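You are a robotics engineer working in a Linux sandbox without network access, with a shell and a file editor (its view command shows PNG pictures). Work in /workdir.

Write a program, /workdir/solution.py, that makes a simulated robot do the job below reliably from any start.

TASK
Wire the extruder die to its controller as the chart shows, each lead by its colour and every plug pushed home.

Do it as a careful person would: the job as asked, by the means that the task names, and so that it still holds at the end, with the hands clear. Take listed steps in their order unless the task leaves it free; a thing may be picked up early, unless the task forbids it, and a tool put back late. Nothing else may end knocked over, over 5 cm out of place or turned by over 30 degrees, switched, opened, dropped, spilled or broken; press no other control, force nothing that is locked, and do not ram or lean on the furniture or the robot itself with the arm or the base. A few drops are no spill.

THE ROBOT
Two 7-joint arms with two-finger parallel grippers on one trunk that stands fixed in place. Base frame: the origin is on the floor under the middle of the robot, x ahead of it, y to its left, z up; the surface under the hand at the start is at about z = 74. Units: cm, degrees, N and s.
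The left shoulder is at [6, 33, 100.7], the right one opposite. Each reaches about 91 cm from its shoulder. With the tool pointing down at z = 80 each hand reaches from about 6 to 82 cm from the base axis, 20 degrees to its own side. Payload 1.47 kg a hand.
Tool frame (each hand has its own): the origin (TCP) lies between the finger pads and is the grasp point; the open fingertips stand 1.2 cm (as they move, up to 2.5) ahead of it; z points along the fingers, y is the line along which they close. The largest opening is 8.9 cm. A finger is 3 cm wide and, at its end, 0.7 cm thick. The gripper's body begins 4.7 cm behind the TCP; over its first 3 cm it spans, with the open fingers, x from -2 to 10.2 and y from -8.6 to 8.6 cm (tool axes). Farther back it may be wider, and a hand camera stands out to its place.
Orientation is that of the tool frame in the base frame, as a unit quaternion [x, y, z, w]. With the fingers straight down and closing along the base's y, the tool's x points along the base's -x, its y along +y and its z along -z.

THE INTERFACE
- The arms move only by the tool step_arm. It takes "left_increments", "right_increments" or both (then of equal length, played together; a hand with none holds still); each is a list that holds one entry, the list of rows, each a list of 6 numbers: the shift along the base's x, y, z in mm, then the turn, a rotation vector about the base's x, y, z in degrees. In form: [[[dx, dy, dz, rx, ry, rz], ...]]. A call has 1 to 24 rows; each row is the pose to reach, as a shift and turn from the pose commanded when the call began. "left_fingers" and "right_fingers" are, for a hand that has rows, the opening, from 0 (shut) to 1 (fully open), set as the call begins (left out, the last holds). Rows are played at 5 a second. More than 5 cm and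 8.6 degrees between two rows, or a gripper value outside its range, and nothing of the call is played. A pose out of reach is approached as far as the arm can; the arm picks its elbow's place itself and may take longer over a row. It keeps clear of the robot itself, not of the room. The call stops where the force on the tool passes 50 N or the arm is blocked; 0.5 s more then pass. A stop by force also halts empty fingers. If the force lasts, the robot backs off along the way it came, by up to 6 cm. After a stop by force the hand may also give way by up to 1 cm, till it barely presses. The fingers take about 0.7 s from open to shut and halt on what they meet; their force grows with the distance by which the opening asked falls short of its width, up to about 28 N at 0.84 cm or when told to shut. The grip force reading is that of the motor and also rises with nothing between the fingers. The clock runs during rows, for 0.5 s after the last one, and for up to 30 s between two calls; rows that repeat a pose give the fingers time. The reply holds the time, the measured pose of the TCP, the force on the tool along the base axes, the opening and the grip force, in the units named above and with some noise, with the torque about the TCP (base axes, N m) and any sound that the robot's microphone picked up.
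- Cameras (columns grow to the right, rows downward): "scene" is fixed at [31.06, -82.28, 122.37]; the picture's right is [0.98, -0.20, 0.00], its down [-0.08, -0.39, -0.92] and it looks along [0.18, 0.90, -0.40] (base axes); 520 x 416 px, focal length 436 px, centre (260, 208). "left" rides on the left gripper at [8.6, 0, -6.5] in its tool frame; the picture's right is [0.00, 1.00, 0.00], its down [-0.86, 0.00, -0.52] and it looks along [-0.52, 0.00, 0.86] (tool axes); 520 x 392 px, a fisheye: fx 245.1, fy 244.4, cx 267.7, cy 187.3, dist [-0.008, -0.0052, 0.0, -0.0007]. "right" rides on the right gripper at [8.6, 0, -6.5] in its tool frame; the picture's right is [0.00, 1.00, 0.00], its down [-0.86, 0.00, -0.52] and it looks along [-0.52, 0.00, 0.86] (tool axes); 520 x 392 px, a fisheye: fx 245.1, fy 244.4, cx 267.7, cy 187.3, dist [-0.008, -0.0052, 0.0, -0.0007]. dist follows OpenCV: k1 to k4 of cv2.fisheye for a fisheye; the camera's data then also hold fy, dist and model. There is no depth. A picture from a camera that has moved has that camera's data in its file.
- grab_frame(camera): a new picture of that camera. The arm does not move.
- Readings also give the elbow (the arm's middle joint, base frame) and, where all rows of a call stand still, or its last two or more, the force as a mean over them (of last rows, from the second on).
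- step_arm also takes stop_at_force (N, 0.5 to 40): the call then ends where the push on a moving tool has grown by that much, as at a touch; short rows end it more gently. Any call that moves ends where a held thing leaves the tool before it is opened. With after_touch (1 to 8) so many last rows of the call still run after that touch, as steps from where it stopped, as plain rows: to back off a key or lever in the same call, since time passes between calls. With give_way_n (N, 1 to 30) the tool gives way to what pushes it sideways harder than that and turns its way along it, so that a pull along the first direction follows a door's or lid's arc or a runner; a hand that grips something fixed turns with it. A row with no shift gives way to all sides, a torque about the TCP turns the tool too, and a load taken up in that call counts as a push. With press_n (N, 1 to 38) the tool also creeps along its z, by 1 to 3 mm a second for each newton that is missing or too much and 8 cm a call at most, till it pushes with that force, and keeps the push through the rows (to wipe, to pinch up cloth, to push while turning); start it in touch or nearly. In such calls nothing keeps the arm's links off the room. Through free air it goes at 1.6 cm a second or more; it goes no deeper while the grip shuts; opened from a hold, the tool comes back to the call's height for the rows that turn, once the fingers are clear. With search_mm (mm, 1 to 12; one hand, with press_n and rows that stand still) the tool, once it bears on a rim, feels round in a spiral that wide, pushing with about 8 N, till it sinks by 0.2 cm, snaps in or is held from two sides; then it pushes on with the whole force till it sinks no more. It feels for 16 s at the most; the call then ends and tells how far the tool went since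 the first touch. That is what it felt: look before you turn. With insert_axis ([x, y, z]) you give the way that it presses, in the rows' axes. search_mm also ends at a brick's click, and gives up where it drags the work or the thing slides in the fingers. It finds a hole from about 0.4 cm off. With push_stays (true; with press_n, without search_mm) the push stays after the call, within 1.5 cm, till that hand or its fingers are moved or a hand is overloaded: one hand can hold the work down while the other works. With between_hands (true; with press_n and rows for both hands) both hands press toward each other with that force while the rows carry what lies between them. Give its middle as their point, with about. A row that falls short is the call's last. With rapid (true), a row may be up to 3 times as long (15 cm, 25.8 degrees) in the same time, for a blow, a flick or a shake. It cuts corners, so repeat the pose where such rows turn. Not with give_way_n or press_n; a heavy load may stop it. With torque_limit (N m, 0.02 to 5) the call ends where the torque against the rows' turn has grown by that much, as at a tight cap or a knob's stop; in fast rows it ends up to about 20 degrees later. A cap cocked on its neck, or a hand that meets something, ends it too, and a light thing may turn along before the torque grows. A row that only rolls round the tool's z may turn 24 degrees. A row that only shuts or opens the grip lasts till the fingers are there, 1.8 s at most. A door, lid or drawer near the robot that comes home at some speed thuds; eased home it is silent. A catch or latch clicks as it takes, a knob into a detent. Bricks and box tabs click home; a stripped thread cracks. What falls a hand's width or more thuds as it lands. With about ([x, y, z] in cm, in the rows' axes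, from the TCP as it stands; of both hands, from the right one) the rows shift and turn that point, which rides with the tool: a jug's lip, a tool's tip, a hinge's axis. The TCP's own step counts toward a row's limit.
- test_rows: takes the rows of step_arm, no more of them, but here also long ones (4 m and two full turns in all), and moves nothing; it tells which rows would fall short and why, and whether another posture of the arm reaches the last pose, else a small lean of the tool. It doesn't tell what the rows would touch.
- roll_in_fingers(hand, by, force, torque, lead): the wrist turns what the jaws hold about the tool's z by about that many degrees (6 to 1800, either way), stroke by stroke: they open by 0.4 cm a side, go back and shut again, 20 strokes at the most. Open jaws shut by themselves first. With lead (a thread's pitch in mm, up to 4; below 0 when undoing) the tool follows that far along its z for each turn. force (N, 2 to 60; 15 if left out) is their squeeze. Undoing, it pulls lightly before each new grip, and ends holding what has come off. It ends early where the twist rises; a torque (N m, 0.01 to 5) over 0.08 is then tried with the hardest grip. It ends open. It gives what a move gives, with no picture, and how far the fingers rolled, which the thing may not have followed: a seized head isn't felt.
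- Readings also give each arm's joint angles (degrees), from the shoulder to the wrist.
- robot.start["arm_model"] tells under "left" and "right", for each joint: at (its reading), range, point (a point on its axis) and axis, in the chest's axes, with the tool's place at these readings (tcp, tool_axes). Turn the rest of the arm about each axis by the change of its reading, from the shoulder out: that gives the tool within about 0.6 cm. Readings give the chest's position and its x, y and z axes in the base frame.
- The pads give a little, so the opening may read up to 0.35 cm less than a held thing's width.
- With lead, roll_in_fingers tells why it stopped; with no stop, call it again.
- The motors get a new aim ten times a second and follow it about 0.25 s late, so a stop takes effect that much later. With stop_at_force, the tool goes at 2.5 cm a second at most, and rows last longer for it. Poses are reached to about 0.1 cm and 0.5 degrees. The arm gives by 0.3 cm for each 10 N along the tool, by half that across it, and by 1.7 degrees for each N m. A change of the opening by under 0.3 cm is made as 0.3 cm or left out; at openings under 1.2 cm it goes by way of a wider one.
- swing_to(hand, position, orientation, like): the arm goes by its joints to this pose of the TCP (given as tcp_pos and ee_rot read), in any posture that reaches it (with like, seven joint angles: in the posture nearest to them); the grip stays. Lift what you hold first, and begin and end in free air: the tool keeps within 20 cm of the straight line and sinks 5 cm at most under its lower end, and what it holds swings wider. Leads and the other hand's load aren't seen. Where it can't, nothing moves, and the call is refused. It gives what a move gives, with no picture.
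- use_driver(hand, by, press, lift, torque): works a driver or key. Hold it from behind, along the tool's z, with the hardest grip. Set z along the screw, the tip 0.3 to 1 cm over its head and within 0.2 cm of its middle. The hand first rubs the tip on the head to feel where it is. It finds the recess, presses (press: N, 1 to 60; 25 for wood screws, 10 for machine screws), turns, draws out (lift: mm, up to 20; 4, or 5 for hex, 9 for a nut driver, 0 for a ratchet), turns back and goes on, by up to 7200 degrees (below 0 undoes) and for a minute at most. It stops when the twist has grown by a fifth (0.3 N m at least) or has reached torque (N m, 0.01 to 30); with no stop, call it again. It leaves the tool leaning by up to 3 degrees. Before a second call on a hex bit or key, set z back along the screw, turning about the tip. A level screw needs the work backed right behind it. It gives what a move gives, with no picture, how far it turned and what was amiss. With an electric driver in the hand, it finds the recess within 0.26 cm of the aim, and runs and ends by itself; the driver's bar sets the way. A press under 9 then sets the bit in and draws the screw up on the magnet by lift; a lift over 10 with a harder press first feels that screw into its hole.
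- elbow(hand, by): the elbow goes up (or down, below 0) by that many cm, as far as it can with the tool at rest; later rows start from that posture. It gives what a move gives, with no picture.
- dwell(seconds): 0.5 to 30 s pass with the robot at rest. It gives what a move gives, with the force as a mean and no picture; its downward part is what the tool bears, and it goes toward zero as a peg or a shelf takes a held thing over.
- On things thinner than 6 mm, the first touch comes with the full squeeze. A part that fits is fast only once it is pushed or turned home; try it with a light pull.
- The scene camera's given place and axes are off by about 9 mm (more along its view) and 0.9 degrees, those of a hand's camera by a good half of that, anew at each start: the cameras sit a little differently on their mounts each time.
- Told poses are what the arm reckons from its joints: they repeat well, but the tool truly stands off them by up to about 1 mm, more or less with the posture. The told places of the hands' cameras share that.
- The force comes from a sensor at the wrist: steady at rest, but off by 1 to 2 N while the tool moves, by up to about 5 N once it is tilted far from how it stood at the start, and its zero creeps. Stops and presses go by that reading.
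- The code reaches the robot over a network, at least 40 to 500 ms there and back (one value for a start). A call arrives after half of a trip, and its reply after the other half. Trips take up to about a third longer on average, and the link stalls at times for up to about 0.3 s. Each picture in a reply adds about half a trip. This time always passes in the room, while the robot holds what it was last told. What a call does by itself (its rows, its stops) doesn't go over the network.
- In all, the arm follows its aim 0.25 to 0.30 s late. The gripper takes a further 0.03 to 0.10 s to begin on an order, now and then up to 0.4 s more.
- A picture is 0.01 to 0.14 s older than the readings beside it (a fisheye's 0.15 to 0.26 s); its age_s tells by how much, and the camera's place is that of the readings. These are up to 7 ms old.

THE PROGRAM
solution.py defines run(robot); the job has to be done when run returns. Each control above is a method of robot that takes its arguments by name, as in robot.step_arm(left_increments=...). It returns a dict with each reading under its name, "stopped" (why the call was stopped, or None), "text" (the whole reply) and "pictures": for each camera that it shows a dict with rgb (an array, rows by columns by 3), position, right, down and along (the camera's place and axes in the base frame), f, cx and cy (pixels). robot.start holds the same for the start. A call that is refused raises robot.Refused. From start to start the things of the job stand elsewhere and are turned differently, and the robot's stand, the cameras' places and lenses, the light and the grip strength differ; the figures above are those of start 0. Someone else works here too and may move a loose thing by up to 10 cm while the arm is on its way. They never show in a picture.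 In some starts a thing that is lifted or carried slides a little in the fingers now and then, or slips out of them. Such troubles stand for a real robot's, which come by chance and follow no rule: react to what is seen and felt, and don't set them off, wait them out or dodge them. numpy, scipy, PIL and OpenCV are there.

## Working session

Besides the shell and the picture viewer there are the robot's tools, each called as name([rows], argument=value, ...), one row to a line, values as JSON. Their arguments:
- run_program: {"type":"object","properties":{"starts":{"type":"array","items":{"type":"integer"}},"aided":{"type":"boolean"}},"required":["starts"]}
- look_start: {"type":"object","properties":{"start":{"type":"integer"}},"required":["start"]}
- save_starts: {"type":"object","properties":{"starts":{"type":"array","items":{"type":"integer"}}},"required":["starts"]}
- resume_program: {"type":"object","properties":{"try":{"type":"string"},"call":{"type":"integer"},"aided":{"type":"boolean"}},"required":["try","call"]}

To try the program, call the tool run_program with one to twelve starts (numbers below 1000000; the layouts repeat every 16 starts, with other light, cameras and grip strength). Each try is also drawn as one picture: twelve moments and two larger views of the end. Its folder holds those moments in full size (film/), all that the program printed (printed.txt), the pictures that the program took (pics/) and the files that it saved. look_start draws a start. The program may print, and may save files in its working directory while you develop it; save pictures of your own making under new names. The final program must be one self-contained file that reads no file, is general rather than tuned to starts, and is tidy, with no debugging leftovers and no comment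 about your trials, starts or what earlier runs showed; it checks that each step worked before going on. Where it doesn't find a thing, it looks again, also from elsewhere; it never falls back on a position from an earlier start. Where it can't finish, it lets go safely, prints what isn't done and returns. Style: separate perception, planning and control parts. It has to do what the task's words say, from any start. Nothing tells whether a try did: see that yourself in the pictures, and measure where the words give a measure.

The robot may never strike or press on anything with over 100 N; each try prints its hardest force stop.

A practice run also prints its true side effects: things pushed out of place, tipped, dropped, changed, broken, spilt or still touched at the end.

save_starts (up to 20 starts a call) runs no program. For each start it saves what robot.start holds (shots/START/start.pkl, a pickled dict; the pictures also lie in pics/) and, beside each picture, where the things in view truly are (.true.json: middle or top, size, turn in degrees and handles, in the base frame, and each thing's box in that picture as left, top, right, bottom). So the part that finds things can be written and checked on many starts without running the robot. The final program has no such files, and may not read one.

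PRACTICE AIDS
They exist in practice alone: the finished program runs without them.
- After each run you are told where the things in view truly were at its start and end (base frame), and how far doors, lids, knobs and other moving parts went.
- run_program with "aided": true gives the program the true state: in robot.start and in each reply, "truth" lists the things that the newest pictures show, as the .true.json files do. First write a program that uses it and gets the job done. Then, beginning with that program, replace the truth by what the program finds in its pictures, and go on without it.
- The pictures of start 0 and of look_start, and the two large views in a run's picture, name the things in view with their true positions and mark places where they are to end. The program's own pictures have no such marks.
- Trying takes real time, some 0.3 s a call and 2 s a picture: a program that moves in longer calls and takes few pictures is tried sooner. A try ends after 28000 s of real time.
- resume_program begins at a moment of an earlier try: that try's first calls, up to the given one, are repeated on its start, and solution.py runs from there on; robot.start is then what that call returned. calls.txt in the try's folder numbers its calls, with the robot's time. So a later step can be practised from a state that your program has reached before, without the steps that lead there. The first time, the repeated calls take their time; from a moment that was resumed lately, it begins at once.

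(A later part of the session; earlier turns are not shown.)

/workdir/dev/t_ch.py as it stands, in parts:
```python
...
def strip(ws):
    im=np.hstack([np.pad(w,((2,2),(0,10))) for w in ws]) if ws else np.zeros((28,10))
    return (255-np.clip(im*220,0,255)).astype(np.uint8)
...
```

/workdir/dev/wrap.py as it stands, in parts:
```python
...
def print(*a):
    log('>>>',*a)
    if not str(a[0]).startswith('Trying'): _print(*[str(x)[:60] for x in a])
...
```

```bash
cd /workdir && cat src/e_plan.py src/f_arm.py
```

```text
# ----------------------------------------------------------------------------
# Planning
# ----------------------------------------------------------------------------
LEAN = 14.0                 # keeps the gripper's body off the box while plugging in
GRIP_SETBACK = 0.5          # of the fingertips' middle behind the middle of the plug's body
OPEN_GAP = 8.88
BARE = 0.12                 # an area of other leads that is as good as none
CAMERA_IN_HAND = np.array([8.6, 0.0, -6.5])
INWARD_TURN, OUTWARD_TURN = 35.0, 185.0     # what the wrist allows, from facing ahead


@functools.lru_cache(maxsize=None)
def hand_surface(gap):
    blocks = hand_blocks(Pose(np.zeros(3), np.eye(3)), gap)
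    return np.concatenate([block.surface(0.5) for block in blocks[:2]] + [block.surface(1.2) for block in blocks[2:]])


def clearance(tool, gap, obstacles):
    points = tool.to_world(hand_surface(round(float(gap), 1)))
    return min((block.distance(points).min() for block in obstacles), default=np.inf)


def made_clear(tool, gap, obstacles, way, margin=1.2):
    """The pose, shifted the given way as far as it takes to clear the obstacles."""
    for _ in range(40):
        if clearance(tool, gap, obstacles) >= margin:
            break
        tool = tool.shifted(way)
    return tool


def outward_yaw(yaw, outward):
    """A heading counted toward the hand's own side, in the range that its wrist turns through."""
    return wrap(yaw * outward - 90) + 90


def tool_yaw(tool):
    return yaw_of(tool.axes[:, 1]) - 90


def route(start, goal, gap, obstacles, outward, lift=0.0):
    """Waypoints from start to goal that keep the hand off the boxes; lift raises those between."""
    turn = outward * (outward_yaw(tool_yaw(goal), outward) - outward_yaw(tool_yaw(start), outward))
    margin = min(1.5, *(clearance(end, gap, obstacles) - 0.2 for end in (start, goal)))
    for back, up in ((0, 0), (3, 0), (6, 0), (3, 6), (10, 3), (6, 14), (16, 6), (8, 28)):
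        aside = np.array([-back, 0.0, up + lift])
        first, last = start.shifted(aside), goal.shifted(aside)
        between = [first, last] if aside.any() else []
        if abs(turn) > 140:
            halfway = Pose((first.at + last.at) / 2, attitude(turn / 2) @ start.axes)
            between.insert(len(between) // 2, halfway)
        if all(clearance(pose, gap, obstacles) >= margin for pose in poses_along([start, *between, goal], 2.0, 10.0)):
            break
    return [*between, goal]


def facing(panel, back, up, lean, turn=0.0, right=0.0):
    """A pose from which the hand's camera sees a panel."""
    return Pose(panel.at(right, up, back), tool_axes(panel.yaw + turn, lean))


def overlooking(place, height):
    """A pose from which the hand's camera sees the bench all round a place on it."""
    return Pose(np.array([min(place[0] + 7.0, 57.0), place[1], place[2] + height]), tool_axes(0.0, -13.0))


def looking_down(place, yaw, height):
    """A pose with the hand's camera at a height straight above a place."""
    axes = tool_axes(yaw, -20.0)
    return Pose(place + height * UP - axes @ CAMERA_IN_HAND, axes)


@dataclass(frozen=True)
class Grip:
    """A way to get hold of a lead.

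    Only from an "exact" one can the plug be plugged in. The others serve to move it: by its
    "body", by its "cable", or with the shut fingers as a "hook" behind the cable.
    """
    kind: str
    tool: Pose
    gap: float              # of the fingers on the way in
    width: float            # of what they take
    cost: float = 0.0
    swept: float = 0.0      # the area of other leads between the fingers
    away: np.ndarray = None     # the way that a hook draws the cable

    @property
    def is_awkward(self):
        return self.cost >= 2.0

    @property
    def takes_body_alone(self):
        return self.kind in ("exact", "body") and self.swept < BARE

    def span(self):
        """The least and the most that the fingers may close to: a plug can also lie on its side or on an edge."""
        return (BODY_HEIGHT, np.hypot(self.width, BODY_HEIGHT)) if self.takes_body_alone else (self.width, self.width)

    @property
    def place(self):
        return self.tool.to_world([0.0, 0.0, fingertip_reach(self.gap)])


def fingers_round(place, yaw, lean, roll, gap, lowest):
    """The tool's pose with the fingertips on both sides of a place and down to a height."""
    axes = tool_axes(yaw, lean, roll)
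    tool = Pose(place - axes[:, 2] * fingertip_reach(gap), axes)
    slide = attitude(yaw, 0.0, roll)[:, 2]
    return tool.shifted(slide * (lowest - lowest_point(tool, gap)) / slide[2])


def exact_grip(plug, gap):
    """The grip that leaves a plug's front free and leans away from its socket."""
    place = plug.middle - GRIP_SETBACK * heading(plug.yaw)
    tool = fingers_round(place, plug.yaw, LEAN, 0.0, gap, plug.middle[2] - BODY_HEIGHT / 2 + 0.12)
    return Grip("exact", tool, gap, plug.kind.width)


def clutter(sight, colour, grip, level):
    """The area of other leads, or of unseen bench, that the closing fingers sweep."""
    reach = grip.gap / 2 + 0.85
    x, y = grid(steps(-1.6, 1.6, 0.1), steps(-reach, reach, 0.1))
    points = grip.tool.to_world(np.stack([x, y, np.full_like(x, fingertip_reach(grip.gap))], axis=-1))
    points[..., 2] = level
    foreign = np.maximum(ramp(sight.others(colour), 0.3, 0.7), 0.3 * (1 - sight.bench))
    return sight.view.sample(foreign.astype(np.float32), points, 0.3).sum() * 0.01


def crossed_by(sight, plug, along):
    """The area of other leads that lie over a plug's body within a finger's width of a place on it."""
    x, y = grid(steps(max(along - 1.6, -2.2), min(along + 1.6, 1.3), 0.1), steps(-0.4, 0.4, 0.1))
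    top = plug.pose.to_world(np.stack([x, y, np.where(x < -1.4, 0.3, 0.6)], axis=-1))
    return sight.view.sample(ramp(sight.others(plug.colour), 0.3, 0.7), top).sum() * 0.01


def exact_grips(sight, plug, bench_z):
    for cost, play in ((0.0, 1.3), (0.1, 0.8)):
        grip = exact_grip(plug, plug.kind.width + play)
        swept = clutter(sight, plug.colour, grip, bench_z + 0.3)
        yield replace(grip, cost=cost if swept < BARE else cost + 1.5 + 4 * swept, swept=swept)


def body_grips(sight, plug, bench_z):
    """Upright grips on a plug's body, ones above the cables beside it, and ones tilted away from a box."""
    postures = ((0, 0.12), (0, 0.58), (-10, 0.05), (10, 0.05), (-16, 0.05), (16, 0.05))
    for (roll, lowest), along, turn in itertools.product(postures, (0.0, -0.9, 0.9, -1.7, 1.7), (0, 180)):
        gap = plug.kind.width + (0.7 if roll else 1.1)
        tool = fingers_round(plug.pose.to_world([along, 0.0, 0.0]), plug.yaw + turn, 0.0, roll, gap, bench_z + lowest)
        grip = Grip("body", tool, gap, plug.kind.width)
        swept = clutter(sight, plug.colour, grip, bench_z + 0.3) * (0.3 if lowest > 0.2 else 1.0)
        effort = 1.0 + (roll / 24) ** 2 + turn / 900 + lowest + abs(along) / 4
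        yield replace(grip, cost=effort + swept + 4 * crossed_by(sight, plug, along), swept=swept)


def cable_grips(sight, plug, bench_z, trace):
    for on_cable, turn in itertools.product(trace, (0, 180)):
        tool = fingers_round(on_cable.at, yaw_of(on_cable.axes[:, 0]) + turn, 0.0, 0.0, 1.8, bench_z)
        grip = Grip("cable", tool, 1.8, 2 * CABLE_RADIUS)
        effort = 2.0 + distance(on_cable.at, plug.middle) / 10
        yield replace(grip, cost=effort + 1.5 * clutter(sight, plug.colour, grip, bench_z + 0.3))


def hooks(sight, plug, bench_z, trace, panel):
    """Shut fingers between a panel and a cable that runs along it: upright, or slanting in from the front."""
    for on_cable in trace:
        slant = abs(on_cable.axes[:, 0] @ panel.inward)
        for behind, turn, lean, roll in (1.9, 0, LEAN, 0), (1.45 + slant, 90, 0, -36), (1.45 + slant, -90, 0, 36):
            place = on_cable.at + behind * panel.inward
            grip = Grip("hook", fingers_round(place, panel.yaw + turn, lean, roll, 0.0, bench_z + 0.05), 0.0, 0.0)
            effort = 2.0 + distance(on_cable.at, plug.middle) / 10 + abs(roll) / 120 + slant
            if slant < 0.6 and clearance(grip.tool, 0.0, [plug.block()]) > 0.3:
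                yield replace(grip, cost=effort + clutter(sight, None, grip, bench_z + 0.3), away=-panel.inward)


def way_in(grip):
    """Poses on the way down to a grip, the grip's own first."""
    return [grip.tool.shifted(-back * grip.tool.axes[:, 2]) for back in (0.0, 3.0, 6.0, 9.0)]


def room_for(grip, obstacles):
    return min(clearance(tool, grip.gap, obstacles) for tool in way_in(grip))


def choose_grip(sight, plug, bench_z, panels, other_plugs, outward, failed, moves):
    """The best grip on a plug that the hand can reach, or None.

    Failed lists grips to be shunned; moves tells how often the plug has been moved already.
    """
    boxes = [block for panel in panels for block in panel.housing()]

    def is_free(grip):
        yaw = outward_yaw(tool_yaw(grip.tool), outward)
        return (-INWARD_TURN <= yaw <= (150.0 if grip.kind == "exact" else OUTWARD_TURN)
                and room_for(grip, boxes) > 0.3
                and clearance(grip.tool, grip.gap, [other.block() for other in other_plugs]) > 0.1)

    def burdened(grip):
        nearby = 2.5 if grip.kind in ("cable", "hook") else 0.8
        repeats = sum(old.kind == grip.kind and distance(old.place, grip.place) < nearby for old in failed)
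        return replace(grip, cost=grip.cost + 1.5 * repeats + 0.6 * moves * (grip.kind != "exact"))

    def best_of(*grips):
        return next(filter(is_free, sorted(map(burdened, grips), key=lambda grip: grip.cost)), None)

    exact = [grip for grip in exact_grips(sight, plug, bench_z) if grip.cost < 2.0 + moves]
    best = best_of(*exact)
    if best is None or best.cost > 1.0:
        trace = trace_cable(sight, plug, bench_z)[3::2]
        grips = [*exact, *body_grips(sight, plug, bench_z), *cable_grips(sight, plug, bench_z, trace)]
        for panel in panels:
            if panel.housing()[0].distance(plug.middle) < 6.0:
                grips += hooks(sight, plug, bench_z, trace, panel)
        best = best_of(*grips)
    return best


def under_arch(home, far_home, outward, points):
    """How far points lie inside the part of the bench that a lead arches over from the first of its two homes."""
    local = home.pose.to_local(points)
    out, inboard = BODY_LENGTH / 2 - local[..., 0], -local[..., 1] * outward
    depth = np.sqrt(max(0.0, LEAD_LENGTH ** 2 - distance(home.middle, far_home.middle) ** 2)) / 2 - 2.0
    reach = np.minimum(14.0 + np.maximum(inboard, 0.0), max(depth, 14.0))
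    return np.min([inboard + 4.5, 30.0 - inboard, reach - out], axis=0)


def clear_spots(sight, bench_z, near, boxes, own_colour=None, drawback=None):
    """Places with bare bench round them and close to near, best first; drawback rates places further."""
    cell = 0.25
    x, y = grid(near[0] + steps(-40, 40, cell), near[1] + steps(-40, 40, cell))
    points = np.stack([x, y, np.full_like(x, bench_z)], axis=-1)
    taken = np.max([lead for colour, lead in sight.leads.items() if colour != own_colour], axis=0)
    if own_colour:
        taken = taken * (cv2.dilate(sight.leads[own_colour], disc(2)) < 0.5)
    free = sight.view.sample(cv2.dilate(np.maximum(taken, 1 - sight.bench), disc(1)), points, 1.0) < 0.3
    bench = cv2.morphologyEx(sight.view.sample(sight.bench, points), cv2.MORPH_CLOSE, disc(12)) > 0.5
    room, off_edge = (cv2.distanceTransform(part.astype(np.uint8), cv2.DIST_L2, 5) * cell for part in (free, bench))
    off_boxes = np.min([block.distance(points) for block in boxes], axis=0)
    merit = (np.minimum(room, 3.6) - 0.07 * distance(points, near)
             - np.maximum(0.0, 9.0 - off_boxes) - 0.45 * np.maximum(0.0, 9.0 - off_edge))
    merit[distance(points, near) > 30.0] = -np.inf
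    if drawback:
        merit -= drawback(points)
    spots = []
    for _ in range(12):
        spots.append(points.reshape(-1, 3)[merit.argmax()])
        merit[distance(points, spots[-1]) < 2.5] = -np.inf
    return spots


def laying_pose(tool, gap, held, spot, outward, lowest):
    """Where the hand has to go for the plug that it holds to lie on a spot, turned for an exact grip."""
    plug = tool.carrying(held)
    plug_yaw, hand_yaw = (outward_yaw(yaw, outward) for yaw in (yaw_of(plug.axes[:, 0]), tool_yaw(tool)))
    turn = np.clip(plug_yaw, 30.0, 110.0) - plug_yaw
    turn = np.clip(hand_yaw + turn, -INWARD_TURN, OUTWARD_TURN) - hand_yaw
    turned = Pose(tool.at, attitude(outward * turn) @ tool.axes)
    shift = spot - turned.to_world(held.at)
    return turned.shifted([*shift[:2], lowest - lowest_point(turned, gap)])


def landing_way(down, held, rise):
    """From where to come down to a pose: the farther a held plug can droop, the higher and the more backward."""
    ahead = (down.to_world(held.at) - down.at) * [1, 1, 0]
    drooping = ahead * max(0.0, 1 - 3.0 / (np.linalg.norm(ahead) + 1e-6))
    return 0.5 * drooping + max(rise, 2.5 + 0.8 * np.linalg.norm(drooping)) * UP


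def choose_laying(poses, held, colour, boxes):
    """The first of the poses that leaves room to let go of the held plug and to grip it anew."""
    def room(tool):
        lying = tool.carrying(held)
        regrip = exact_grip(Plug(colour, lying.at, yaw_of(lying.axes[:, 0])), 2.9)
        return min(1.5, clearance(tool, 2.9, boxes), room_for(regrip, boxes))

    return max(poses, key=room)


def seated_plug(panel, socket, colour):
    return Plug(colour, panel.socket(socket) - BODY_LENGTH / 2 * panel.inward, panel.yaw)


def plugging_pose(home, obstacles, margin):
    """The pose for a plug in its socket that keeps the hand clear of the obstacles, or None.

    A round plug can be rolled for this, and the hand with it.
    """
    in_plug = home.pose.inverse().carrying(exact_grip(home, home.kind.width).tool)
    way = np.array([[0.0, 0.0, 0.0], [0.0, 0.0, 2.5], [-1.6, 0.0, 0.0], [-3.4, 0.0, 0.0]]) @ home.pose.axes.T
    for roll in (0,) if home.kind.flat else (0, 12, -12, 24, -24, 36, -36):
        rolled = Pose(home.middle, attitude(home.yaw, 0.0, roll))
        if all(clearance(rolled.carrying(in_plug).shifted(by), 2.2, obstacles) > margin for by in way):
            return rolled
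    return None


def rocked(tool, panel, mouth, tilt):
    """The pose turned about a socket's mouth so that the held plug points up more by tilt."""
    turn = attitude(panel.yaw, tilt) @ attitude(panel.yaw).T
    return Pose(mouth + turn @ (tool.at - mouth), turn @ tool.axes)


def rocking_order(plug_height, socket_height):
    """The tilts to try on a plug that sticks: one whose body has ridden up is likely to point down."""
    up, down = (3.0, 7.0, 11.0), (-3.0, -6.0)
    return (0.0, *up, *down) if plug_height > socket_height else (0.0, *down, *up)


def shift_for_room(home, neighbour, side, most):
    """How far a box has to go to its right (side 1) or left to leave room at another's socket."""
    shifts = np.arange(0.2, most, 0.2)
    return next((shift for shift in shifts if plugging_pose(home, neighbour.moved(side * shift).housing(), 0.3)), most)


def shoving_pose(panel, side):
    """The pose for shut fingers that are to shift a box to its right (side 1) or left, a little short of touching it."""
    place = panel.at(-side * (BOX_WIDTH / 2 + 2.05), BOX_HEIGHT - SOCKET_HEIGHT - 2.0, -2.5)
    return fingers_round(place, panel.yaw, 20.0, -20.0 * side, 0.0, place[2])


# ----------------------------------------------------------------------------
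# Control: one arm
# ----------------------------------------------------------------------------
class Setback(Exception):
    """A step didn't have the effect that it should have."""


def heard(sound, reply):
    return any("heard" in line and sound in line for line in reply.get("text", "").splitlines())


class Arm:
    FAST, CARRYING, CAREFUL = 4.0, 2.0, 0.3     # cm for each row
    SHOULDER_Y = 33.0
    STIFFNESS_AHEAD, STIFFNESS_ACROSS = 22.0, 45.0      # N for each cm that a plug in the fingers gives
    # The two sets of joint angles that hold the elbow out to the side, where no two joints are in line.
    EASY_POSTURES = ([95, -35, -70, 100, -25, 100, -150], [-85, 35, 110, 100, -25, 100, -150])

    def __init__(self, robot, side):
        self.robot, self.side = robot, side
        self.outward = 1 if side == "left" else -1
        self.mount = np.zeros(6)
        self.bench_z = BENCH_Z
        self.held = None            # the pose in the hand of the plug that it holds
        self.pull_limit = {}        # options that keep it from tugging at other leads with that plug
        self.heard_pop = self.heard_snap = False
        self.fell_short = False     # in its present posture
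        self._read(robot.start)
        self.unloaded = self.force

    def _read(self, reply):
        self.pose = Pose(np.array(reply[self.side + "_tcp_pos"], float),
                         Rotation.from_quat(reply[self.side + "_ee_rot"]).as_matrix())
        self.gap = reply[self.side + "_finger_gap"]
        self.joints = reply[self.side + "_joint angles"]
        self.elbow_out = reply[self.side + "_elbow"][1] * self.outward - self.SHOULDER_Y
        self.force = np.array(reply[self.side + "_contact_force"], float)
        self.heard_pop |= heard("pop", reply)
        self.heard_snap |= heard("snap", reply)

    def step(self, poses, gap=None, **options):
        """Play one row for each pose, and return the reply."""
        rows = [[*map(float, 10 * (pose.at - self.pose.at)), *map(float, self.pose.turn_to(pose))] for pose in poses]
        options[self.side + "_increments"] = [rows]
        if gap is not None:
            options[self.side + "_fingers"] = float(min(1.0, gap / OPEN_GAP))
        try:
            reply = self.robot.step_arm(**options)
        except self.robot.Refused as refusal:
            raise Setback(f"a move was refused: {refusal}") from refusal
        self._read(reply)
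        return reply

    def follow(self, waypoints, stride, gap=None, **options):
        """Go through the waypoints; returns why the move was stopped, or None."""
        legs = list(waypoints)
        while legs:
            poses = []
            while legs and len(poses) < 20:
                leg = poses_along([poses[-1] if poses else self.pose, legs[0]], stride)
                if len(poses) + len(leg) <= 20:
                    legs.pop(0)
                poses += leg[:20 - len(poses)]
            stopped = self.step(poses + poses[-1:], gap, **options)["stopped"]
            if stopped:
                return stopped
            if distance(self.pose.at, poses[-1].at) > 1.5 or np.linalg.norm(self.pose.turn_to(poses[-1])) > 12:
                self.fell_short = True
                return "it fell short"
        return None

    def go(self, waypoints, stride=FAST, gap=None):
        stopped = self.follow(waypoints, stride, gap)
        if stopped:
            raise Setback(f"the {self.side} hand was stopped on its way: {stopped}")

    def travel(self, goal, obstacles, gap=None):
        """Go round the obstacles to the goal with an empty hand, by way of an easy posture if need be."""
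        def way_to(pose):
            return route(self.pose, pose, max(self.gap, gap or 0.0), obstacles, self.outward)

        wrist_is_flipped = self.joints[5] < -10.0
        if wrist_is_flipped or self.follow(way_to(goal), self.FAST, gap):
            free_air = Pose(np.array([36.0, 26.0 * self.outward, BENCH_Z + 34.0]), tool_axes(0.0))
            self.follow(way_to(Pose(free_air.at - 8.0 * UP, tool_axes(0.0, 15.0))), self.FAST)
            self.swing(free_air)
            self.go(way_to(goal), self.FAST, gap)

    def swing(self, goal):
        """Go through free air to the goal in the nearer easy posture, or in the other one after falling short."""
        for posture in sorted(self.EASY_POSTURES, key=lambda easy: distance(easy, self.joints), reverse=self.fell_short):
            with contextlib.suppress(self.robot.Refused):
                self._read(self.robot.swing_to(hand=self.side, position=goal.at.tolist(), like=posture,
                                               orientation=Rotation.from_matrix(goal.axes).as_quat().tolist()))
                self.fell_short = False
                return

    def ease(self):
        """With the hand in free air, take the elbow out and the shoulder from its limits if need be."""
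        if self.fell_short or self.elbow_out < 8.0 or max(abs(self.joints[0]), abs(self.joints[2])) > 145.0:
            self.swing(self.pose)

    def feel_toward(self, goal, force, stride=CAREFUL):
        """Go slowly to the goal or till a touch; returns how far short of it the hand is."""
        self.follow([goal], stride, stop_at_force=force)
        return distance(self.pose.at, goal.at)

    def tare(self):
        """Count the load and listen for a snap from now on."""
        self.unloaded, self.heard_snap = self.force, False

    def eased(self, forward):
        """The pose to ask for to take the load off a tool that is held fast."""
        load = self.force - self.unloaded
        along = (load @ forward) * forward
        return self.pose.shifted(along / self.STIFFNESS_AHEAD + (load - along) / self.STIFFNESS_ACROSS)

    def push(self, start, forward, force):
        """Push from a start in a few goes of limited length, till it is with that force or something snaps."""
        missing = force
        for _ in range(3):
            goal = start.shifted(missing / self.STIFFNESS_AHEAD * forward)
            self.step(poses_along([self.pose, start, goal], 0.3, 4.0) + [goal] * 2)
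            start, missing = self.pose, force + (self.force - self.unloaded) @ forward
            if self.heard_snap or missing < 3.0:
                return

    def set_fingers(self, gap):
        self.step([self.pose] * 4, gap)

    def pinch(self, width):
        """Shut the fingers by small steps, which can't snatch at a cable, till they hold something.

        Tilted fingers sink as far as the lower one rises on its way to the given width.
        """
        asked, sink = self.gap, (self.gap - width) / 2 * abs(self.pose.axes[2, 1])
        while asked > 0.0 and self.gap < asked + 0.55:
            asked = max(0.0, asked - 0.42)
            self.step([self.pose.shifted(-sink * UP)] * 2, asked)
            sink = 0.0

    def look(self):
        """A picture from the hand's camera, with the camera's place as it is told."""
        reply = self.robot.grab_frame(camera=self.side)
        self.heard_pop |= heard("pop", reply)
        return View.of(reply["pictures"][self.side])

    def fingertip_height(self):
        return lowest_point(self.pose, self.gap)
```

```bash
cd /workdir && sed -n 1,340p src/g_job.py
```

```text
# ----------------------------------------------------------------------------
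# Control: the job
# ----------------------------------------------------------------------------
MOST_ATTEMPTS = 45
MOST_SHIFT = 4.1            # of a box that stands in the hand's way
FAR_STANCE, CLOSE_STANCE = (14, 14, 18, 0), (3, 11, 8, 0)   # back, up, lean and turn of a hand that faces a panel


@dataclass(eq=False)
class Station:
    """One box, with the arm that serves it."""
    arm: Arm
    panel: Panel = None
    first_place: np.ndarray = None                      # of the box's middle
    name: str = "box"
    labels: list = None
    near_strip: np.ndarray = None                       # how the labels look from close by
    far_strip: np.ndarray = None                        # and in the overview
    hole_areas: list = None
    sockets: dict = field(default_factory=dict)         # colour: socket
    seated: list = field(default_factory=list)          # colours, in the order that they went in
    setbacks: dict = field(default_factory=lambda: dict.fromkeys(COLOURS, 0))
    moves: dict = field(default_factory=lambda: dict.fromkeys(COLOURS, 0))
    overview: Sight = None
    shoves: int = 0
    was_emptied: bool = False

    def home_of(self, colour):
        return seated_plug(self.panel, self.sockets[colour], colour)

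    def is_in_place(self):
        """Whether the overview shows the box as it was."""
        panel, likeness = match_panel(self.overview.view, self.panel, self.far_strip)
        return likeness > 0.8 and panel.offset_to(self.panel) < 0.6

    def follow_box(self, view, tolerance):
        panel, likeness = track_panel(view, self.panel, self.near_strip)
        if likeness > 0.7 and panel.offset_to(self.panel) > tolerance:
            self.panel = panel


@dataclass(eq=False)
class Choice:
    """A plug that is wanted at a box, with the way to get hold of it."""
    station: Station
    plug: Plug
    grip: Grip
    makes_way: bool = False     # it is only to be moved from where other leads will lie

    @property
    def is_promising(self):
        """Whether it is worth a close look, which may show a grip that the overview didn't."""
        return self.station.setbacks[self.plug.colour] < (6 if self.grip else 2)

    @property
    def is_direct(self):
        return self.grip is not None and self.grip.kind == "exact"

    @property
    def is_awkward(self):
        return self.grip is None or self.grip.is_awkward

    @property
    def moves(self):
        return self.station.moves[self.plug.colour]


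class Wiring:
    def __init__(self, robot):
        self.stations = [Station(Arm(robot, side)) for side in ("left", "right")]
        self.tried_grips = []       # those that are not to be tried again if there are others
        self.loose = []             # the plugs last seen on the bench
        self.phantoms = []          # what looked like plugs from afar only
        self.doubts = False         # whether a plug went in without a snap since the sockets were looked at

    def other(self, station):
        return self.stations[1 - self.stations.index(station)]

    def boxes(self):
        return [block for station in self.stations if station.panel for block in station.panel.housing()]

    def open_ends(self):
        return [(station, colour) for station in self.stations for colour in COLOURS if colour not in station.seated]

    def any_seated(self):
        return any(station.seated for station in self.stations)

    def own_side(self, station, points):
        """How far points lie on this box's side of the line between the two."""
        halfway = np.mean([each.panel.middle[1] for each in self.stations])
        return (points[..., 1] - halfway) * station.arm.outward

    def arch(self, station, colour, points):
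        return under_arch(station.home_of(colour), self.other(station).home_of(colour), station.arm.outward, points)

    def sight(self, arm):
        """What the hand's camera shows of the bench."""
        covers = gripper_blocks(arm.pose, arm.gap) + self.boxes()
        for station in self.stations:
            covers += [station.home_of(colour).block() for colour in station.seated]
            covers += hand_blocks(station.arm.pose, station.arm.gap) if station.arm is not arm else []
        return Sight(arm.look().remounted(arm.mount), covers)

    def make_room(self, station, place):
        """Send the other hand aside if it is near a place where this one is to work."""
        idle = self.other(station).arm
        spare = (idle.pose.at[1] - place[1]) * idle.outward - 32.0
        if spare < 0:
            idle.travel(idle.pose.shifted([0.0, (2.0 - spare) * idle.outward, 0.0]), self.boxes())

    # --- getting to know the work place ---

    def find_boxes(self):
        found = []
        for x, shift in ((58, 0), (69, 0), (62, 14), (62, -14), (48, 0), (78, 0)):
            for station in self.stations:
                guess = Panel(np.array([x, 6.0 + shift + 17 * station.arm.outward, BENCH_Z + SOCKET_HEIGHT]), 0.0)
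                pose = facing(guess, 15.0, 22.0, 18.0)
                self.make_room(station, pose.at)
                station.arm.travel(pose, [], OPEN_GAP)
                found += find_panels(station.arm.look(), BENCH_Z)
            panels = [panel for _, panel in distinct_panels(found)[:2]]
            if len(panels) == 2:
                for station, panel in zip(self.stations, sorted(panels, key=lambda panel: -panel.middle[1])):
                    station.panel = panel
                return
        raise Setback("the die and the controller weren't both found")

    def rise_over(self, station, shift=(0.0, 0.0)):
        """Bring the open hand high over the bench before its box."""
        arm = station.arm
        place = station.panel.middle + [shift[0] - 16.0, (9.0 + shift[1]) * arm.outward, -SOCKET_HEIGHT]
        pose = overlooking(place, 33.0)
        self.make_room(station, pose.at)
        if distance(arm.pose.at, pose.at) > 0.5 or arm.gap < OPEN_GAP - 1.0:
            arm.travel(pose, self.boxes(), OPEN_GAP)
            arm.ease()

    def overlook(self, station, shift=(0.0, 0.0)):
        self.rise_over(station, shift)
        station.overview = self.sight(station.arm)

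    def note_place(self, station):
        """Keep the look of a box, whose place is known, in a new overview."""
        self.overlook(station)
        station.far_strip = label_strip(station.overview.view, station.panel)

    def face(self, station, back, up, lean, turn):
        """A view of a box's panel, with the camera's place as it is told."""
        arm = station.arm
        pose = facing(station.panel, back, up, lean, turn * arm.outward)
        pose = made_clear(pose, OPEN_GAP, self.boxes(), -station.panel.inward)
        self.make_room(station, pose.at)
        arm.travel(pose, self.boxes(), OPEN_GAP)
        return arm.look()

    def survey(self, station):
        """Look at a box from ever nearer, following it if it has been moved; returns the last view."""
        for stance, tolerance in ((FAR_STANCE, 0.6), (CLOSE_STANCE, 0.25)):
            view = self.face(station, *stance).remounted(station.arm.mount)
            station.follow_box(view, tolerance)
        return view

    def feel_bench(self, station):
        """Touch bare places till two agree, to know the bench's height as this arm reckons it."""
        arm, heights = station.arm, []
        self.overlook(station)
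        near = station.panel.at(-8.0 * arm.outward, 0.0, 14.0)
        for spot in clear_spots(station.overview, BENCH_Z, near, self.boxes())[:5]:
            above, below = (fingers_round(spot, 0.0, 0.0, 0.0, 1.4, BENCH_Z + height) for height in (1.8, -1.5))
            self.make_room(station, spot)
            arm.go([above.shifted(6.0 * UP), above], gap=1.4)
            if arm.feel_toward(below, 3.0, 0.2) > 0.2:
                heights = sorted(heights + [arm.fingertip_height()])
            arm.go([above.shifted(6.0 * UP)])
            if len(heights) > 1 and heights[1] - heights[0] < 0.15:
                arm.bench_z = np.mean(heights[:2])
                return
        raise Setback("the bench wasn't felt")

    def measure_panel(self, station):
        """Fit the panel's place and the camera's mount to views from several sides; read the labels."""
        arm, views, holes = station.arm, [], []
        for stance in (FAR_STANCE, (6, 10, 26, 0), (7, 7, 12, -15), (5, 5, 14, 15), (8, 8, 12, 50), CLOSE_STANCE):
            views.append(self.face(station, *stance))
            panel = station.panel
            if len(holes) < 4:
                seen = [other for _, other in find_panels(views[-1], arm.bench_z)
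                        if distance(other.middle, panel.middle) < 12]
                panel = seen[0] if seen else panel
                eye = views[-1].pose.at
                panel = replace(panel, middle=eye + (panel.middle - eye) * (eye[2] - arm.bench_z - SOCKET_HEIGHT)
                                / (eye[2] - panel.middle[2]))
            station.panel, arm.mount, holes = fit_panel(views, panel, arm.mount, True)
        in_last_view = sum(view == len(views) - 1 for view, _, _ in holes)
        if len(holes) < 15 or in_last_view < 2 or len({socket for _, socket, _ in holes}) < SOCKETS:
            raise Setback(f"the sockets on the {arm.side} weren't made out")
        station.first_place = station.panel.box_middle
        station.hole_areas = [np.median([area for _, k, area in holes if k == socket]) for socket in range(SOCKETS)]
        station.labels = read_labels(views[1].remounted(arm.mount), station.panel)
        station.near_strip = label_strip(views[-1].remounted(arm.mount), station.panel)

    def read_wiring(self):
        """Read the chart, and match its two columns of names with the labels on the boxes."""
        station = self.stations[1]
        middle = np.mean([each.panel.middle for each in self.stations], axis=0)
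        for aside, ahead, lean in ((-6, -2, 46), (-20, 0, 46), (8, 0, 46), (-6, -10, 55), (-6, 6, 42)):
            pose = Pose(middle + [ahead, aside, 35.0], tool_axes(0.0, lean))
            self.make_room(station, pose.at)
            station.arm.travel(pose, self.boxes(), OPEN_GAP)
            chart = read_chart(station.arm.look().remounted(station.arm.mount))
            if chart is None:
                continue
            readings = [[match_sockets({colour: chart[colour][column] for colour in COLOURS}, each.labels, each.hole_areas)
                         for column in (0, 1)] for each in self.stations]
            columns = max(((0, 1), (1, 0)), key=lambda pair: sum(readings[k][pair[k]].merit for k in (0, 1)))
            chosen = [readings[k][columns[k]] for k in (0, 1)]
            if min(reading.lead for reading in chosen) > 0.08:
                for each, reading, column in zip(self.stations, chosen, columns):
                    each.name, each.sockets = ("die", "controller")[column], reading.sockets
                return
        raise Setback("the chart couldn't be read")

    def prepare(self):
        retried(self.find_boxes)
        for station in self.stations:
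            for step in (self.feel_bench, self.measure_panel, self.note_place):
                retried(step, station)
        retried(self.read_wiring)

    def shove(self, station, shift):
        """Slide the other box away from this one with the shut fingers, unless it stands fast."""
        arm, other = station.arm, self.other(station)
        beside, way = shoving_pose(other.panel, arm.outward), heading(other.panel.yaw - 90 * arm.outward)
        other.shoves += 1
        self.make_room(station, beside.at + shift * way)
        arm.travel(beside.shifted(4.0 * UP), self.boxes(), 0.0)
        if arm.feel_toward(beside, 4.0) < 0.3 and arm.feel_toward(beside.shifted(2.5 * way), 3.0, 0.1) > 0.1:
            touched = arm.pose.at
            for _ in range(30):
                stopped = arm.follow([arm.pose.shifted(0.3 * way)], 0.1)
                if stopped or (arm.pose.at - touched) @ way > shift or np.linalg.norm(arm.force) > 36.0:
                    break
        arm.follow([beside], 1.0)
        arm.go([beside, beside.shifted(4.0 * UP)], 1.5)
        self.rise_over(station)
        self.survey(other)

    def free_socket(self, station, colour):
        """Slide the other box a little aside if it leaves the hand no room at a socket."""
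        home, other = station.home_of(colour), self.other(station)
        while other.shoves < 4 and plugging_pose(home, other.panel.housing(), 0.25) is None:
            most = MOST_SHIFT - distance(other.panel.box_middle, other.first_place)
            if most < 0.2:
                return
            self.shove(station, shift_for_room(home, other.panel, station.arm.outward, most))

    # --- choosing the next plug ---

    def loose_plugs(self):
        """The plugs in the two overviews, each with the sight that shows it best."""
        found = [(plug, station.overview, match - distance(plug.middle, station.overview.view.pose.at) / 100)
                 for station in self.stations for plug, match in find_plugs(station.overview, station.arm.bench_z)]
        farthest = max(station.panel.middle[0] for station in self.stations) + 12.0
        plugs = []
        for plug, sight, _ in sorted(found, key=lambda entry: -entry[2]):
            known = self.phantoms + [other for other, _ in plugs]
            if plug.middle[0] < farthest and not any(plug.is_same(other) for other in known):
                plugs.append((plug, sight))
        return plugs

    def plug_for(self, station, colour, plugs):
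        """Which of the loose plugs is the end of a lead that goes to this box, or None."""
        ends = [entry for entry in plugs if entry[0].colour == colour][:2]
        outward = station.arm.outward
        if ends and colour in self.other(station).seated:
            return ends[0]
        if len(ends) == 2:
            return max(ends, key=lambda entry: entry[0].middle[1] * outward)
        if ends and self.own_side(station, ends[0][0].pose.to_world([25.0, 0.0, 0.0])) > 0:
            return ends[0]
        return None

    def strain(self, station, colour, place, points):
        """How much it would pull on a lead's other end to take the one at a place to each of the points."""
        other = self.other(station)
        if colour in other.seated:
            return np.maximum(0.0, distance(points, other.home_of(colour).middle) - (LEAD_LENGTH - 8.0))
        ends = [plug.middle for plug in self.loose if plug.colour == colour and distance(plug.middle, place) > 15.0]
        return 0.25 * np.maximum(0.0, distance(points, ends[0]) - (LEAD_LENGTH - 3.0)) if ends else 0.0

    def grip_for(self, station, plug, sight, plugs):
        others = [other for other in plugs if not plug.is_same(other)]
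        others += [each.home_of(colour) for each in self.stations for colour in each.seated]
        near = [other for other in others if distance(other.middle, plug.middle) < 22]
        arm = station.arm
        panels = [each.panel for each in self.stations]
        return choose_grip(sight, plug, arm.bench_z, panels, near, arm.outward, self.tried_grips,
                           station.moves[plug.colour])

    def look_round(self, shift):
        """Take new overviews; those from the usual place also show whether the boxes have been moved."""
        for station in self.stations:
            if any(shift):
                with contextlib.suppress(Setback):
                    self.overlook(station, shift)
                continue
            self.overlook(station)
            if not station.is_in_place():
                self.survey(station)
                self.note_place(station)

    def wanted_plugs(self):
        """The loose plugs that are still wanted, looked for from elsewhere too if none can be gripped."""
        for shift in ((0, 0), (-12, 4), (8, 14), (0, -14), (-4, 24)):
            self.look_round(shift)
            plugs = self.loose_plugs()
            self.loose = [plug for plug, _ in plugs]
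            ends = [(station, self.plug_for(station, colour, plugs)) for station, colour in self.open_ends()]
            wanted = [Choice(station, end[0], self.grip_for(station, *end, self.loose))
                      for station, end in ends if end]
            if any(choice.is_promising for choice in wanted):
                return wanted
            self.phantoms.clear()
        return []

    def next_choice(self):
        """The plug to deal with next, or None: first those that plugged leads would come to lie over."""
        def exposure(choice):
            return max(self.arch(station, colour, choice.plug.middle) for station in self.stations for colour in COLOURS)

        def drag(choice):
            station, plug = choice.station, choice.plug
            return self.strain(station, plug.colour, plug.middle, station.home_of(plug.colour).middle)

        def urgency(choice):
            station, colour = choice.station, choice.plug.colour
            return (exposure(choice) + 4.0 * (colour in self.other(station).seated) - 2.0 * drag(choice)
                    - 5.0 * max(0, station.setbacks[colour] - 1))
```

```bash
cd /workdir && sed -n 341,660p src/g_job.py
```

```text
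        def buried_by(choice):
            return [other for other in wanted if other.plug.colour != choice.plug.colour
                    and self.arch(choice.station, choice.plug.colour, other.plug.middle) > 0]

        def or_its_far_end(choice):
            """An end that would drag the lead's other end along waits for that one."""
            for other in ranked:
                if other.plug.colour == choice.plug.colour and drag(other) < drag(choice) - 0.7:
                    return other if other.is_direct and not buried_by(other) else choice
            return choice

        def or_its_neighbour(choice):
            """An awkward plug waits while one beside it is easy to take away."""
            for other in ranked if choice.is_awkward else []:
                if distance(other.plug.middle, choice.plug.middle) < 7.0 and not other.is_awkward and other.moves < 2:
                    return replace(other, makes_way=bool(buried_by(other)) or not other.is_direct)
            return choice

        wanted = self.wanted_plugs()
        ranked = sorted((choice for choice in wanted if choice.is_promising), key=urgency, reverse=True)
        if not ranked:
            return None
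        for choice in ranked[:1] + [choice for choice in ranked if exposure(choice) > 0]:
            if not choice.is_direct:
                return or_its_neighbour(replace(choice, makes_way=bool(buried_by(choice))))
            if not buried_by(choice):
                return or_its_neighbour(or_its_far_end(choice))
        for other in sorted(buried_by(ranked[0]), key=exposure):
            if other.is_promising and other.moves < 3:
                return or_its_neighbour(replace(other, makes_way=True))
        return min(ranked, key=lambda choice: len(buried_by(choice)))

    # --- handling a plug ---

    def look_closely(self, station, plug, grip):
        """Look straight down on a plug, following it if it has moved; returns it and a grip on it."""
        arm = station.arm
        for _ in range(3):
            place = grip.place if grip else plug.pose.to_world([-6.0, 0.0, 0.0])
            height = 19.5 + 0.6 * distance(plug.middle, place)
            pose = looking_down((plug.middle + place) / 2, 90.0 * arm.outward, height)
            arm.travel(made_clear(pose, 2.9, self.boxes(), -station.panel.inward), self.boxes(), 2.9)
            sight = self.sight(arm)
            plugs = [other for other, _ in find_plugs(sight, arm.bench_z)]
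            same = [other for other in plugs if other.colour == plug.colour and distance(other.middle, plug.middle) < 15]
            refitted, match = fit_plug([sight], plug)
            if not same and match < 0.5:
                self.phantoms.append(plug)
                raise Setback(f"the {plug.colour} plug isn't where it was seen")
            expected, plug = plug, min(same, key=lambda other: distance(other.middle, plug.middle), default=refitted)
            grip = self.grip_for(station, plug, sight, plugs)
            if grip is None:
                raise Setback(f"there is no room to grip the {plug.colour} plug")
            if distance(plug.middle, expected.middle) < 3.0:
                break
        return plug, grip

    def descend(self, arm, plug, grip):
        """Go down to a grip, slowly where a box is near."""
        is_tight = room_for(grip, self.boxes()) < 1.3
        high, low = (grip.tool.shifted(-back * grip.tool.axes[:, 2]) for back in (9.0, 8.5 if is_tight else 1.6))
        arm.go([*route(arm.pose, high, arm.gap, self.boxes(), arm.outward), low], 2.5, grip.gap)
        if arm.feel_toward(grip.tool, 4.0, 0.5 if is_tight else 0.3) > 0.3:
            raise Setback(f"something is under the fingers at the {plug.colour} plug")

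    def hook_away(self, arm, plug, grip):
        """Draw a lead away from a box with the shut fingers."""
        self.descend(arm, plug, grip)
        arm.feel_toward(grip.tool.shifted((4.5 + distance(grip.place, plug.middle) / 4) * grip.away), 6.0, 0.5)
        arm.go([arm.pose.shifted(-0.5 * grip.away), arm.pose.shifted(9.0 * UP)], 1.5)

    def take(self, station, plug, grip):
        """Close the fingers on a lead, and make sure that they hold it and nothing else."""
        arm = station.arm
        self.descend(arm, plug, grip)
        if grip.cost < 0.5:
            arm.set_fingers(0.0)
        else:
            arm.pinch(grip.width)
        tolerance = 0.15 if grip.kind == "exact" else 0.3 + 0.15 * station.setbacks[plug.colour]
        if abs(arm.gap - np.clip(arm.gap, *grip.span())) > tolerance or arm.gap < 0.15:
            raise Setback(f"the fingers closed to {arm.gap:.2f} cm at the {plug.colour} plug")
        arm.pull_limit = {"stop_at_force": 4.0} if grip.is_awkward and self.any_seated() else {}
        lies_on_edge = grip.takes_body_alone and arm.gap > grip.width + 0.15 and plug.middle[2] < arm.bench_z + 2.0
        arm.held = arm.pose.inverse().carrying(plug.pose.shifted(lies_on_edge * (arm.gap - BODY_HEIGHT) / 2 * UP))
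        if grip.kind == "exact":
            arm.held = Pose(arm.held.at * [1, 0, 1], arm.pose.axes.T @ attitude(tool_yaw(arm.pose)))

    def carry(self, arm, goal, approach):
        """Lift what the hand holds and bring it down to the goal from a way off it, or else put it back."""
        def way(first, last):
            return route(first, last, width, self.boxes(), arm.outward)

        start, width = arm.pose, arm.gap
        over = made_clear(goal.shifted(approach), width, self.boxes(), -heading(0.0), 0.3)
        lifted = start.shifted(-max(2.5, over.at[2] - start.at[2]) * start.axes[:, 2])
        stopped = arm.follow([lifted, *way(lifted, over), goal], arm.CARRYING, **arm.pull_limit)
        if arm.gap < 0.6 * width:
            arm.held = None
            raise Setback("the plug slipped out of the fingers")
        if stopped:
            arm.follow(way(arm.pose, start.shifted(max(0.0, arm.pose.at[2] - start.at[2]) * UP)), arm.CARRYING)
            arm.feel_toward(start, 3.0, 0.5)
            self.let_go(arm)
            raise Setback(f"the {arm.side} hand was stopped with the plug: {stopped}")

    def lay_aside(self, station, colour, makes_way=False):
        """Lay the plug that the hand holds on a bare part of the bench that no plugged lead arches over."""
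        arm = station.arm
        arches = [(each, name) for each in self.stations for name in (COLOURS if makes_way else each.seated)
                  if name != colour]

        def drawback(points):
            buried = np.max([self.arch(each, name, points) + 2.0 for each, name in arches] + [0.0 * points[..., 0]], axis=0)
            astray = np.maximum(0.0, -self.own_side(station, points))
            backward = np.maximum(0.0, -plug.to_local(points)[..., 0] - 4.0) * (plug.at[2] < arm.bench_z + 2.0)
            return 0.5 * np.sqrt(buried) + 0.15 * (astray + backward) + self.strain(station, colour, plug.at, points)

        station.moves[colour] += 1
        plug = arm.pose.carrying(arm.held)
        spots = clear_spots(station.overview, arm.bench_z, plug.at, self.boxes(), colour, drawback)
        poses = [laying_pose(arm.pose, arm.gap, arm.held, spot, arm.outward, arm.bench_z + 0.1) for spot in spots]
        down = choose_laying(poses, arm.held, colour, self.boxes())
        down = made_clear(down, arm.gap + 1.1, self.boxes(), -station.panel.inward)
        self.make_room(station, down.at)
        rise = 5.5 if self.any_seated() else 2.5
        self.carry(arm, down.shifted(1.2 * UP), landing_way(down, arm.held, rise))
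        arm.feel_toward(down, 3.0)
        self.let_go(arm)

    def let_go(self, arm):
        arm.set_fingers(max(arm.gap, min(arm.gap + 1.0, 2.9)))
        arm.held = None
        arm.follow([arm.pose.shifted(-9.0 * arm.pose.axes[:, 2])], 1.5)

    def is_fast(self, arm, inward):
        """Whether the held plug stays in its socket under a light pull."""
        start = arm.pose.at
        for _ in range(2):
            arm.feel_toward(arm.pose.shifted(-0.6 * inward), 3.0, 0.06)
            if arm.force @ inward > 1.5:
                break
        return (start - arm.pose.at) @ inward < 0.2

    def push_home(self, station, colour):
        """Feel the held plug into its socket and push it past the catch; returns whether it is fast.

        Between the pushes the hand tilts, for a plug that sits askew in the fingers wedges in the
        socket. They end where the box gives way.
        """
        def short_of_home():
            return (station.home_of(colour).middle - arm.pose.to_world(arm.held.at)) @ inward

        arm, inward, pin = station.arm, station.panel.inward, PLUG_TYPES[colour].pin
        mouth = station.panel.socket(station.sockets[colour])
        tip = arm.pose.carrying(arm.held).to_world([BODY_LENGTH / 2 + pin, 0.0, 0.0])
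        arm.tare()
        reply = arm.step([arm.pose] * 3, press_n=9.0, search_mm=5.0, insert_axis=inward.tolist(),
                         about=(tip - arm.pose.at).tolist())
        if not (reply["stopped"] or arm.heard_snap) and short_of_home() > pin - 0.25:
            return False
        tilts = rocking_order(arm.pose.to_world(arm.held.at)[2], mouth[2])
        for tilt, last_tilt in zip(tilts, (0.0, *tilts)):
            if arm.heard_snap or short_of_home() < -0.4:
                break
            arm.push(rocked(arm.eased(inward), station.panel, mouth, tilt - last_tilt), inward, 26.0 if tilt else 22.0)
        arm.step([arm.eased(inward)] * 2)
        self.doubts |= not arm.heard_snap
        return arm.heard_snap or (short_of_home() < CATCH_DEPTH and self.is_fast(arm, inward))

    def plug_in(self, station, colour):
        arm, inward = station.arm, station.panel.inward
        seats = (plugging_pose(station.home_of(colour), self.other(station).panel.housing(), margin) for margin in (0.3, 0.0))
        seat = next(filter(None, seats), None)
        if seat is None:
            raise Setback(f"there is no room for the hand at the {colour} socket of the {station.name}")
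        home = seat.carrying(arm.held.inverse())
        before = home.shifted(-(PLUG_TYPES[colour].pin + 0.3) * inward)
        self.make_room(station, home.at)
        self.carry(arm, before.shifted(-2.0 * inward), 2.5 * UP)
        arm.feel_toward(before, 5.0)
        self.finish_plug(station, colour)

    def finish_plug(self, station, colour):
        arm = station.arm
        if not self.push_home(station, colour):
            arm.go([arm.pose.shifted(-4.0 * station.panel.inward)], 1.0)
            raise Setback(f"the {colour} plug didn't go into the {station.name}")
        station.seated.append(colour)
        self.let_go(arm)

    def deal_with(self, station, plug, grip, makes_way):
        """Plug a plug in or, where that can't be done yet, move it."""
        self.make_room(station, plug.middle)
        plug, grip = self.look_closely(station, plug, grip)
        self.tried_grips.append(grip)
        if grip.kind == "hook":
            self.hook_away(station.arm, plug, grip)
            return
        self.take(station, plug, grip)
        fits_socket = not plug.kind.flat or abs(station.arm.gap - grip.width) < 0.15
        if grip.kind == "exact" and fits_socket and not makes_way:
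            self.plug_in(station, plug.colour)
        else:
            self.lay_aside(station, plug.colour, makes_way)
        self.tried_grips.pop()

    def reseat(self, station, plug):
        """Push home a plug that stands out of its socket."""
        self.take(station, plug, exact_grip(plug, plug.kind.width + 1.0))
        self.finish_plug(station, plug.colour)

    def unplug(self, station, plug):
        arm = station.arm
        self.make_room(station, plug.middle)
        self.take(station, plug, exact_grip(plug, plug.kind.width + 1.0))
        station.seated.remove(plug.colour)
        arm.go([arm.pose.shifted(-3.5 * station.panel.inward)], arm.CAREFUL)
        self.lay_aside(station, plug.colour, makes_way=True)

    def attempt(self, action, station, plug, *arguments):
        """Do something with a plug; after a setback lay it down and lift the hand clear."""
        arm = station.arm
        try:
            action(station, plug, *arguments)
            self.phantoms.clear()
            return
        except Setback as setback:
            print(f"Trying again: {setback}.")
            station.setbacks[plug.colour] += 1
        was_holding = arm.held is not None
        try:
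            if was_holding:
                self.lay_aside(station, plug.colour)
        except Setback as setback:
            print(f"While the {plug.colour} plug was laid down, {setback}.")
        if arm.held is not None or arm.fingertip_height() < arm.bench_z + 8.0:
            self.let_go(arm)
        if was_holding:
            retried(self.survey, station)

    # --- the job as a whole ---

    def inspect(self, station):
        """Look whether the plugs in a box are still home, and push home again any that isn't."""
        arm, view = station.arm, self.survey(station)
        sight = Sight(view, gripper_blocks(arm.pose, arm.gap))
        outs = {colour: standing_out(sight, station.home_of(colour)) for colour in sorted(station.seated)}
        usual = np.clip(np.median([out for out in outs.values() if out is not None] or [0.0]), -0.25, 0.25)
        for colour, out in outs.items():
            if out is None or out > usual + 0.6 * CATCH_DEPTH:
                station.seated.remove(colour)
                home = station.home_of(colour)
                if find_hole(view, station.panel, station.sockets[colour], 0.3) is None:
                    self.attempt(self.reseat, station, replace(home, middle=home.pose.to_world([-(out or 0.0), 0, 0])))

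    def begin_anew(self):
        """Take the plugs out of a box whose last ones can't be got at, for their leads may lie over those."""
        station = self.open_ends()[0][0]
        if station.was_emptied:
            raise Setback("no plug that is still wanted can be found and gripped")
        station.was_emptied = True
        for colour in station.seated[::-1]:
            self.overlook(station)
            self.attempt(self.unplug, station, station.home_of(colour))
        station.setbacks, station.moves = dict.fromkeys(COLOURS, 0), dict.fromkeys(COLOURS, 0)
        self.tried_grips.clear()

    def wire(self):
        """Plug in one end after another, till all ten have been seen to be home."""
        def are_in_doubt():
            return self.doubts or any(arm.heard_pop for arm in arms)

        arms = [station.arm for station in self.stations]
        for _ in range(MOST_ATTEMPTS):
            for station, colour in self.open_ends():
                retried(self.free_socket, station, colour)
            if not self.open_ends() or are_in_doubt():
                self.doubts = arms[0].heard_pop = arms[1].heard_pop = False
                for station in self.stations:
                    retried(self.inspect, station)
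            if not self.open_ends():
                if not are_in_doubt():
                    return
            elif choice := retried(self.next_choice):
                self.attempt(self.deal_with, choice.station, choice.plug, choice.grip, choice.makes_way)
            else:
                self.begin_anew()

    def withdraw(self):
        """Lift both hands clear of the work."""
        for station in self.stations:
            try:
                if station.panel:
                    retried(self.rise_over, station)
            except Setback as setback:
                print(f"Not done: the {station.arm.side} hand isn't withdrawn, as {setback}.")


def retried(action, *arguments, tries=3):
    for tries_left in reversed(range(tries)):
        try:
            return action(*arguments)
        except Setback as setback:
            if not tries_left:
                raise
            print(f"Trying again: {setback}.")


def run(robot):
    job = Wiring(robot)
    try:
        job.prepare()
        job.wire()
    except Setback as setback:
        print(f"Stopping: {setback}.")
    job.withdraw()
    for station, colour in job.open_ends():
        print(f"Not done: the {colour} lead isn't plugged into the {station.name} on the {station.arm.side}.")
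```

```bash
cd /workdir && cat > dev/lint.py <<'EOF'
import ast,sys,collections,re
src=open(sys.argv[1]).read(); t=ast.parse(src)
uses=collections.Counter()
for n in ast.walk(t):
    if isinstance(n,ast.Name) and isinstance(n.ctx,ast.Load): uses[n.id]+=1
    if isinstance(n,ast.Attribute) and isinstance(n.ctx,ast.Load): uses[n.attr]+=1
for n in ast.walk(t):
    names=[]
    if isinstance(n,(ast.FunctionDef,ast.ClassDef)): names=[n.name]
    if isinstance(n,(ast.Import,ast.ImportFrom)): names=[a.asname or a.name for a in n.names]
    if isinstance(n,ast.Name) and isinstance(n.ctx,ast.Store): names=[n.id]
    if isinstance(n,ast.Attribute) and isinstance(n.ctx,ast.Store): names=[n.attr]
    for m in names:
        if not uses[m] and m not in('_','__init__','run'): print('unused',m,n.lineno)
    if isinstance(n,ast.FunctionDef):
        loc={x.id for x in ast.walk(n) if isinstance(x,ast.Name) and isinstance(x.ctx,ast.Load)}
        for a in n.args.args:
            if a.arg not in loc and a.arg!='self': print('unused arg',n.name,a.arg)
        for x in ast.walk(n):
            if isinstance(x,ast.Name) and isinstance(x.ctx,ast.Store) and x.id not in loc and x.id!='_': print('unused local',n.name,x.id)
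        if n.end_lineno-n.lineno>40: print('long fn',n.name,n.end_lineno-n.lineno)
for i,l in enumerate(src.split('\n'),1):
    if len(l)>120: print('long',i,len(l),l.strip()[:70])
    if l!=l.rstrip(): print('trail',i)
for m in re.finditer(r'\n{4,}',src): print('blank',src[:m.start()].count('\n')+1)
for m in re.finditer(r'[^\n]\n\n?# -{20,}\n# ',src): print('header',src[:m.start()].count('\n')+1)
EOF
cat src/*.py > /tmp/final.py; python3 dev/lint.py /tmp/final.py; cat dev/ed.py; cat dev/s.sh
```

```text
long fn next_choice 44
long 678 122 plug, match = max((fit_plug([sight], guess, (0.5, 0.5, 0.01, 3.0, 0.1)
long 1117 121 """The pose for shut fingers that are to shift a box to its right (sid
long 1212 121 for posture in sorted(self.EASY_POSTURES, key=lambda easy: distance(ea
long 1486 123 readings = [[match_sockets({colour: chart[colour][column] for colour i
long 1602 121 return max(self.arch(station, colour, choice.plug.middle) for station 
long 1657 121 same = [other for other in plugs if other.colour == plug.colour and di
long 1726 124 buried = np.max([self.arch(each, name, points) + 2.0 for each, name in
long 1785 126 seats = (plugging_pose(station.home_of(colour), self.other(station).pa
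blank 671
header 17
header 48
def sub(path, old, new):
    path='/workdir/src/'+[p for p in __import__('os').listdir('/workdir/src') if p.startswith(path)][0]
    s=open(path).read()
    assert s.count(old)==1, (path, old, s.count(old))
    open(path,'w').write(s.replace(old,new))
#!/bin/sh
sh /workdir/dev/sum.sh "$@" | sed 's/ [0-9]*:swing//g; s/Not done[^>]*//g; s/ \[[a-z]* -\?0.[01][0-9]*\]//g' | tr '\n' '|' | sed 's/|##/\n##/g'; echo
```

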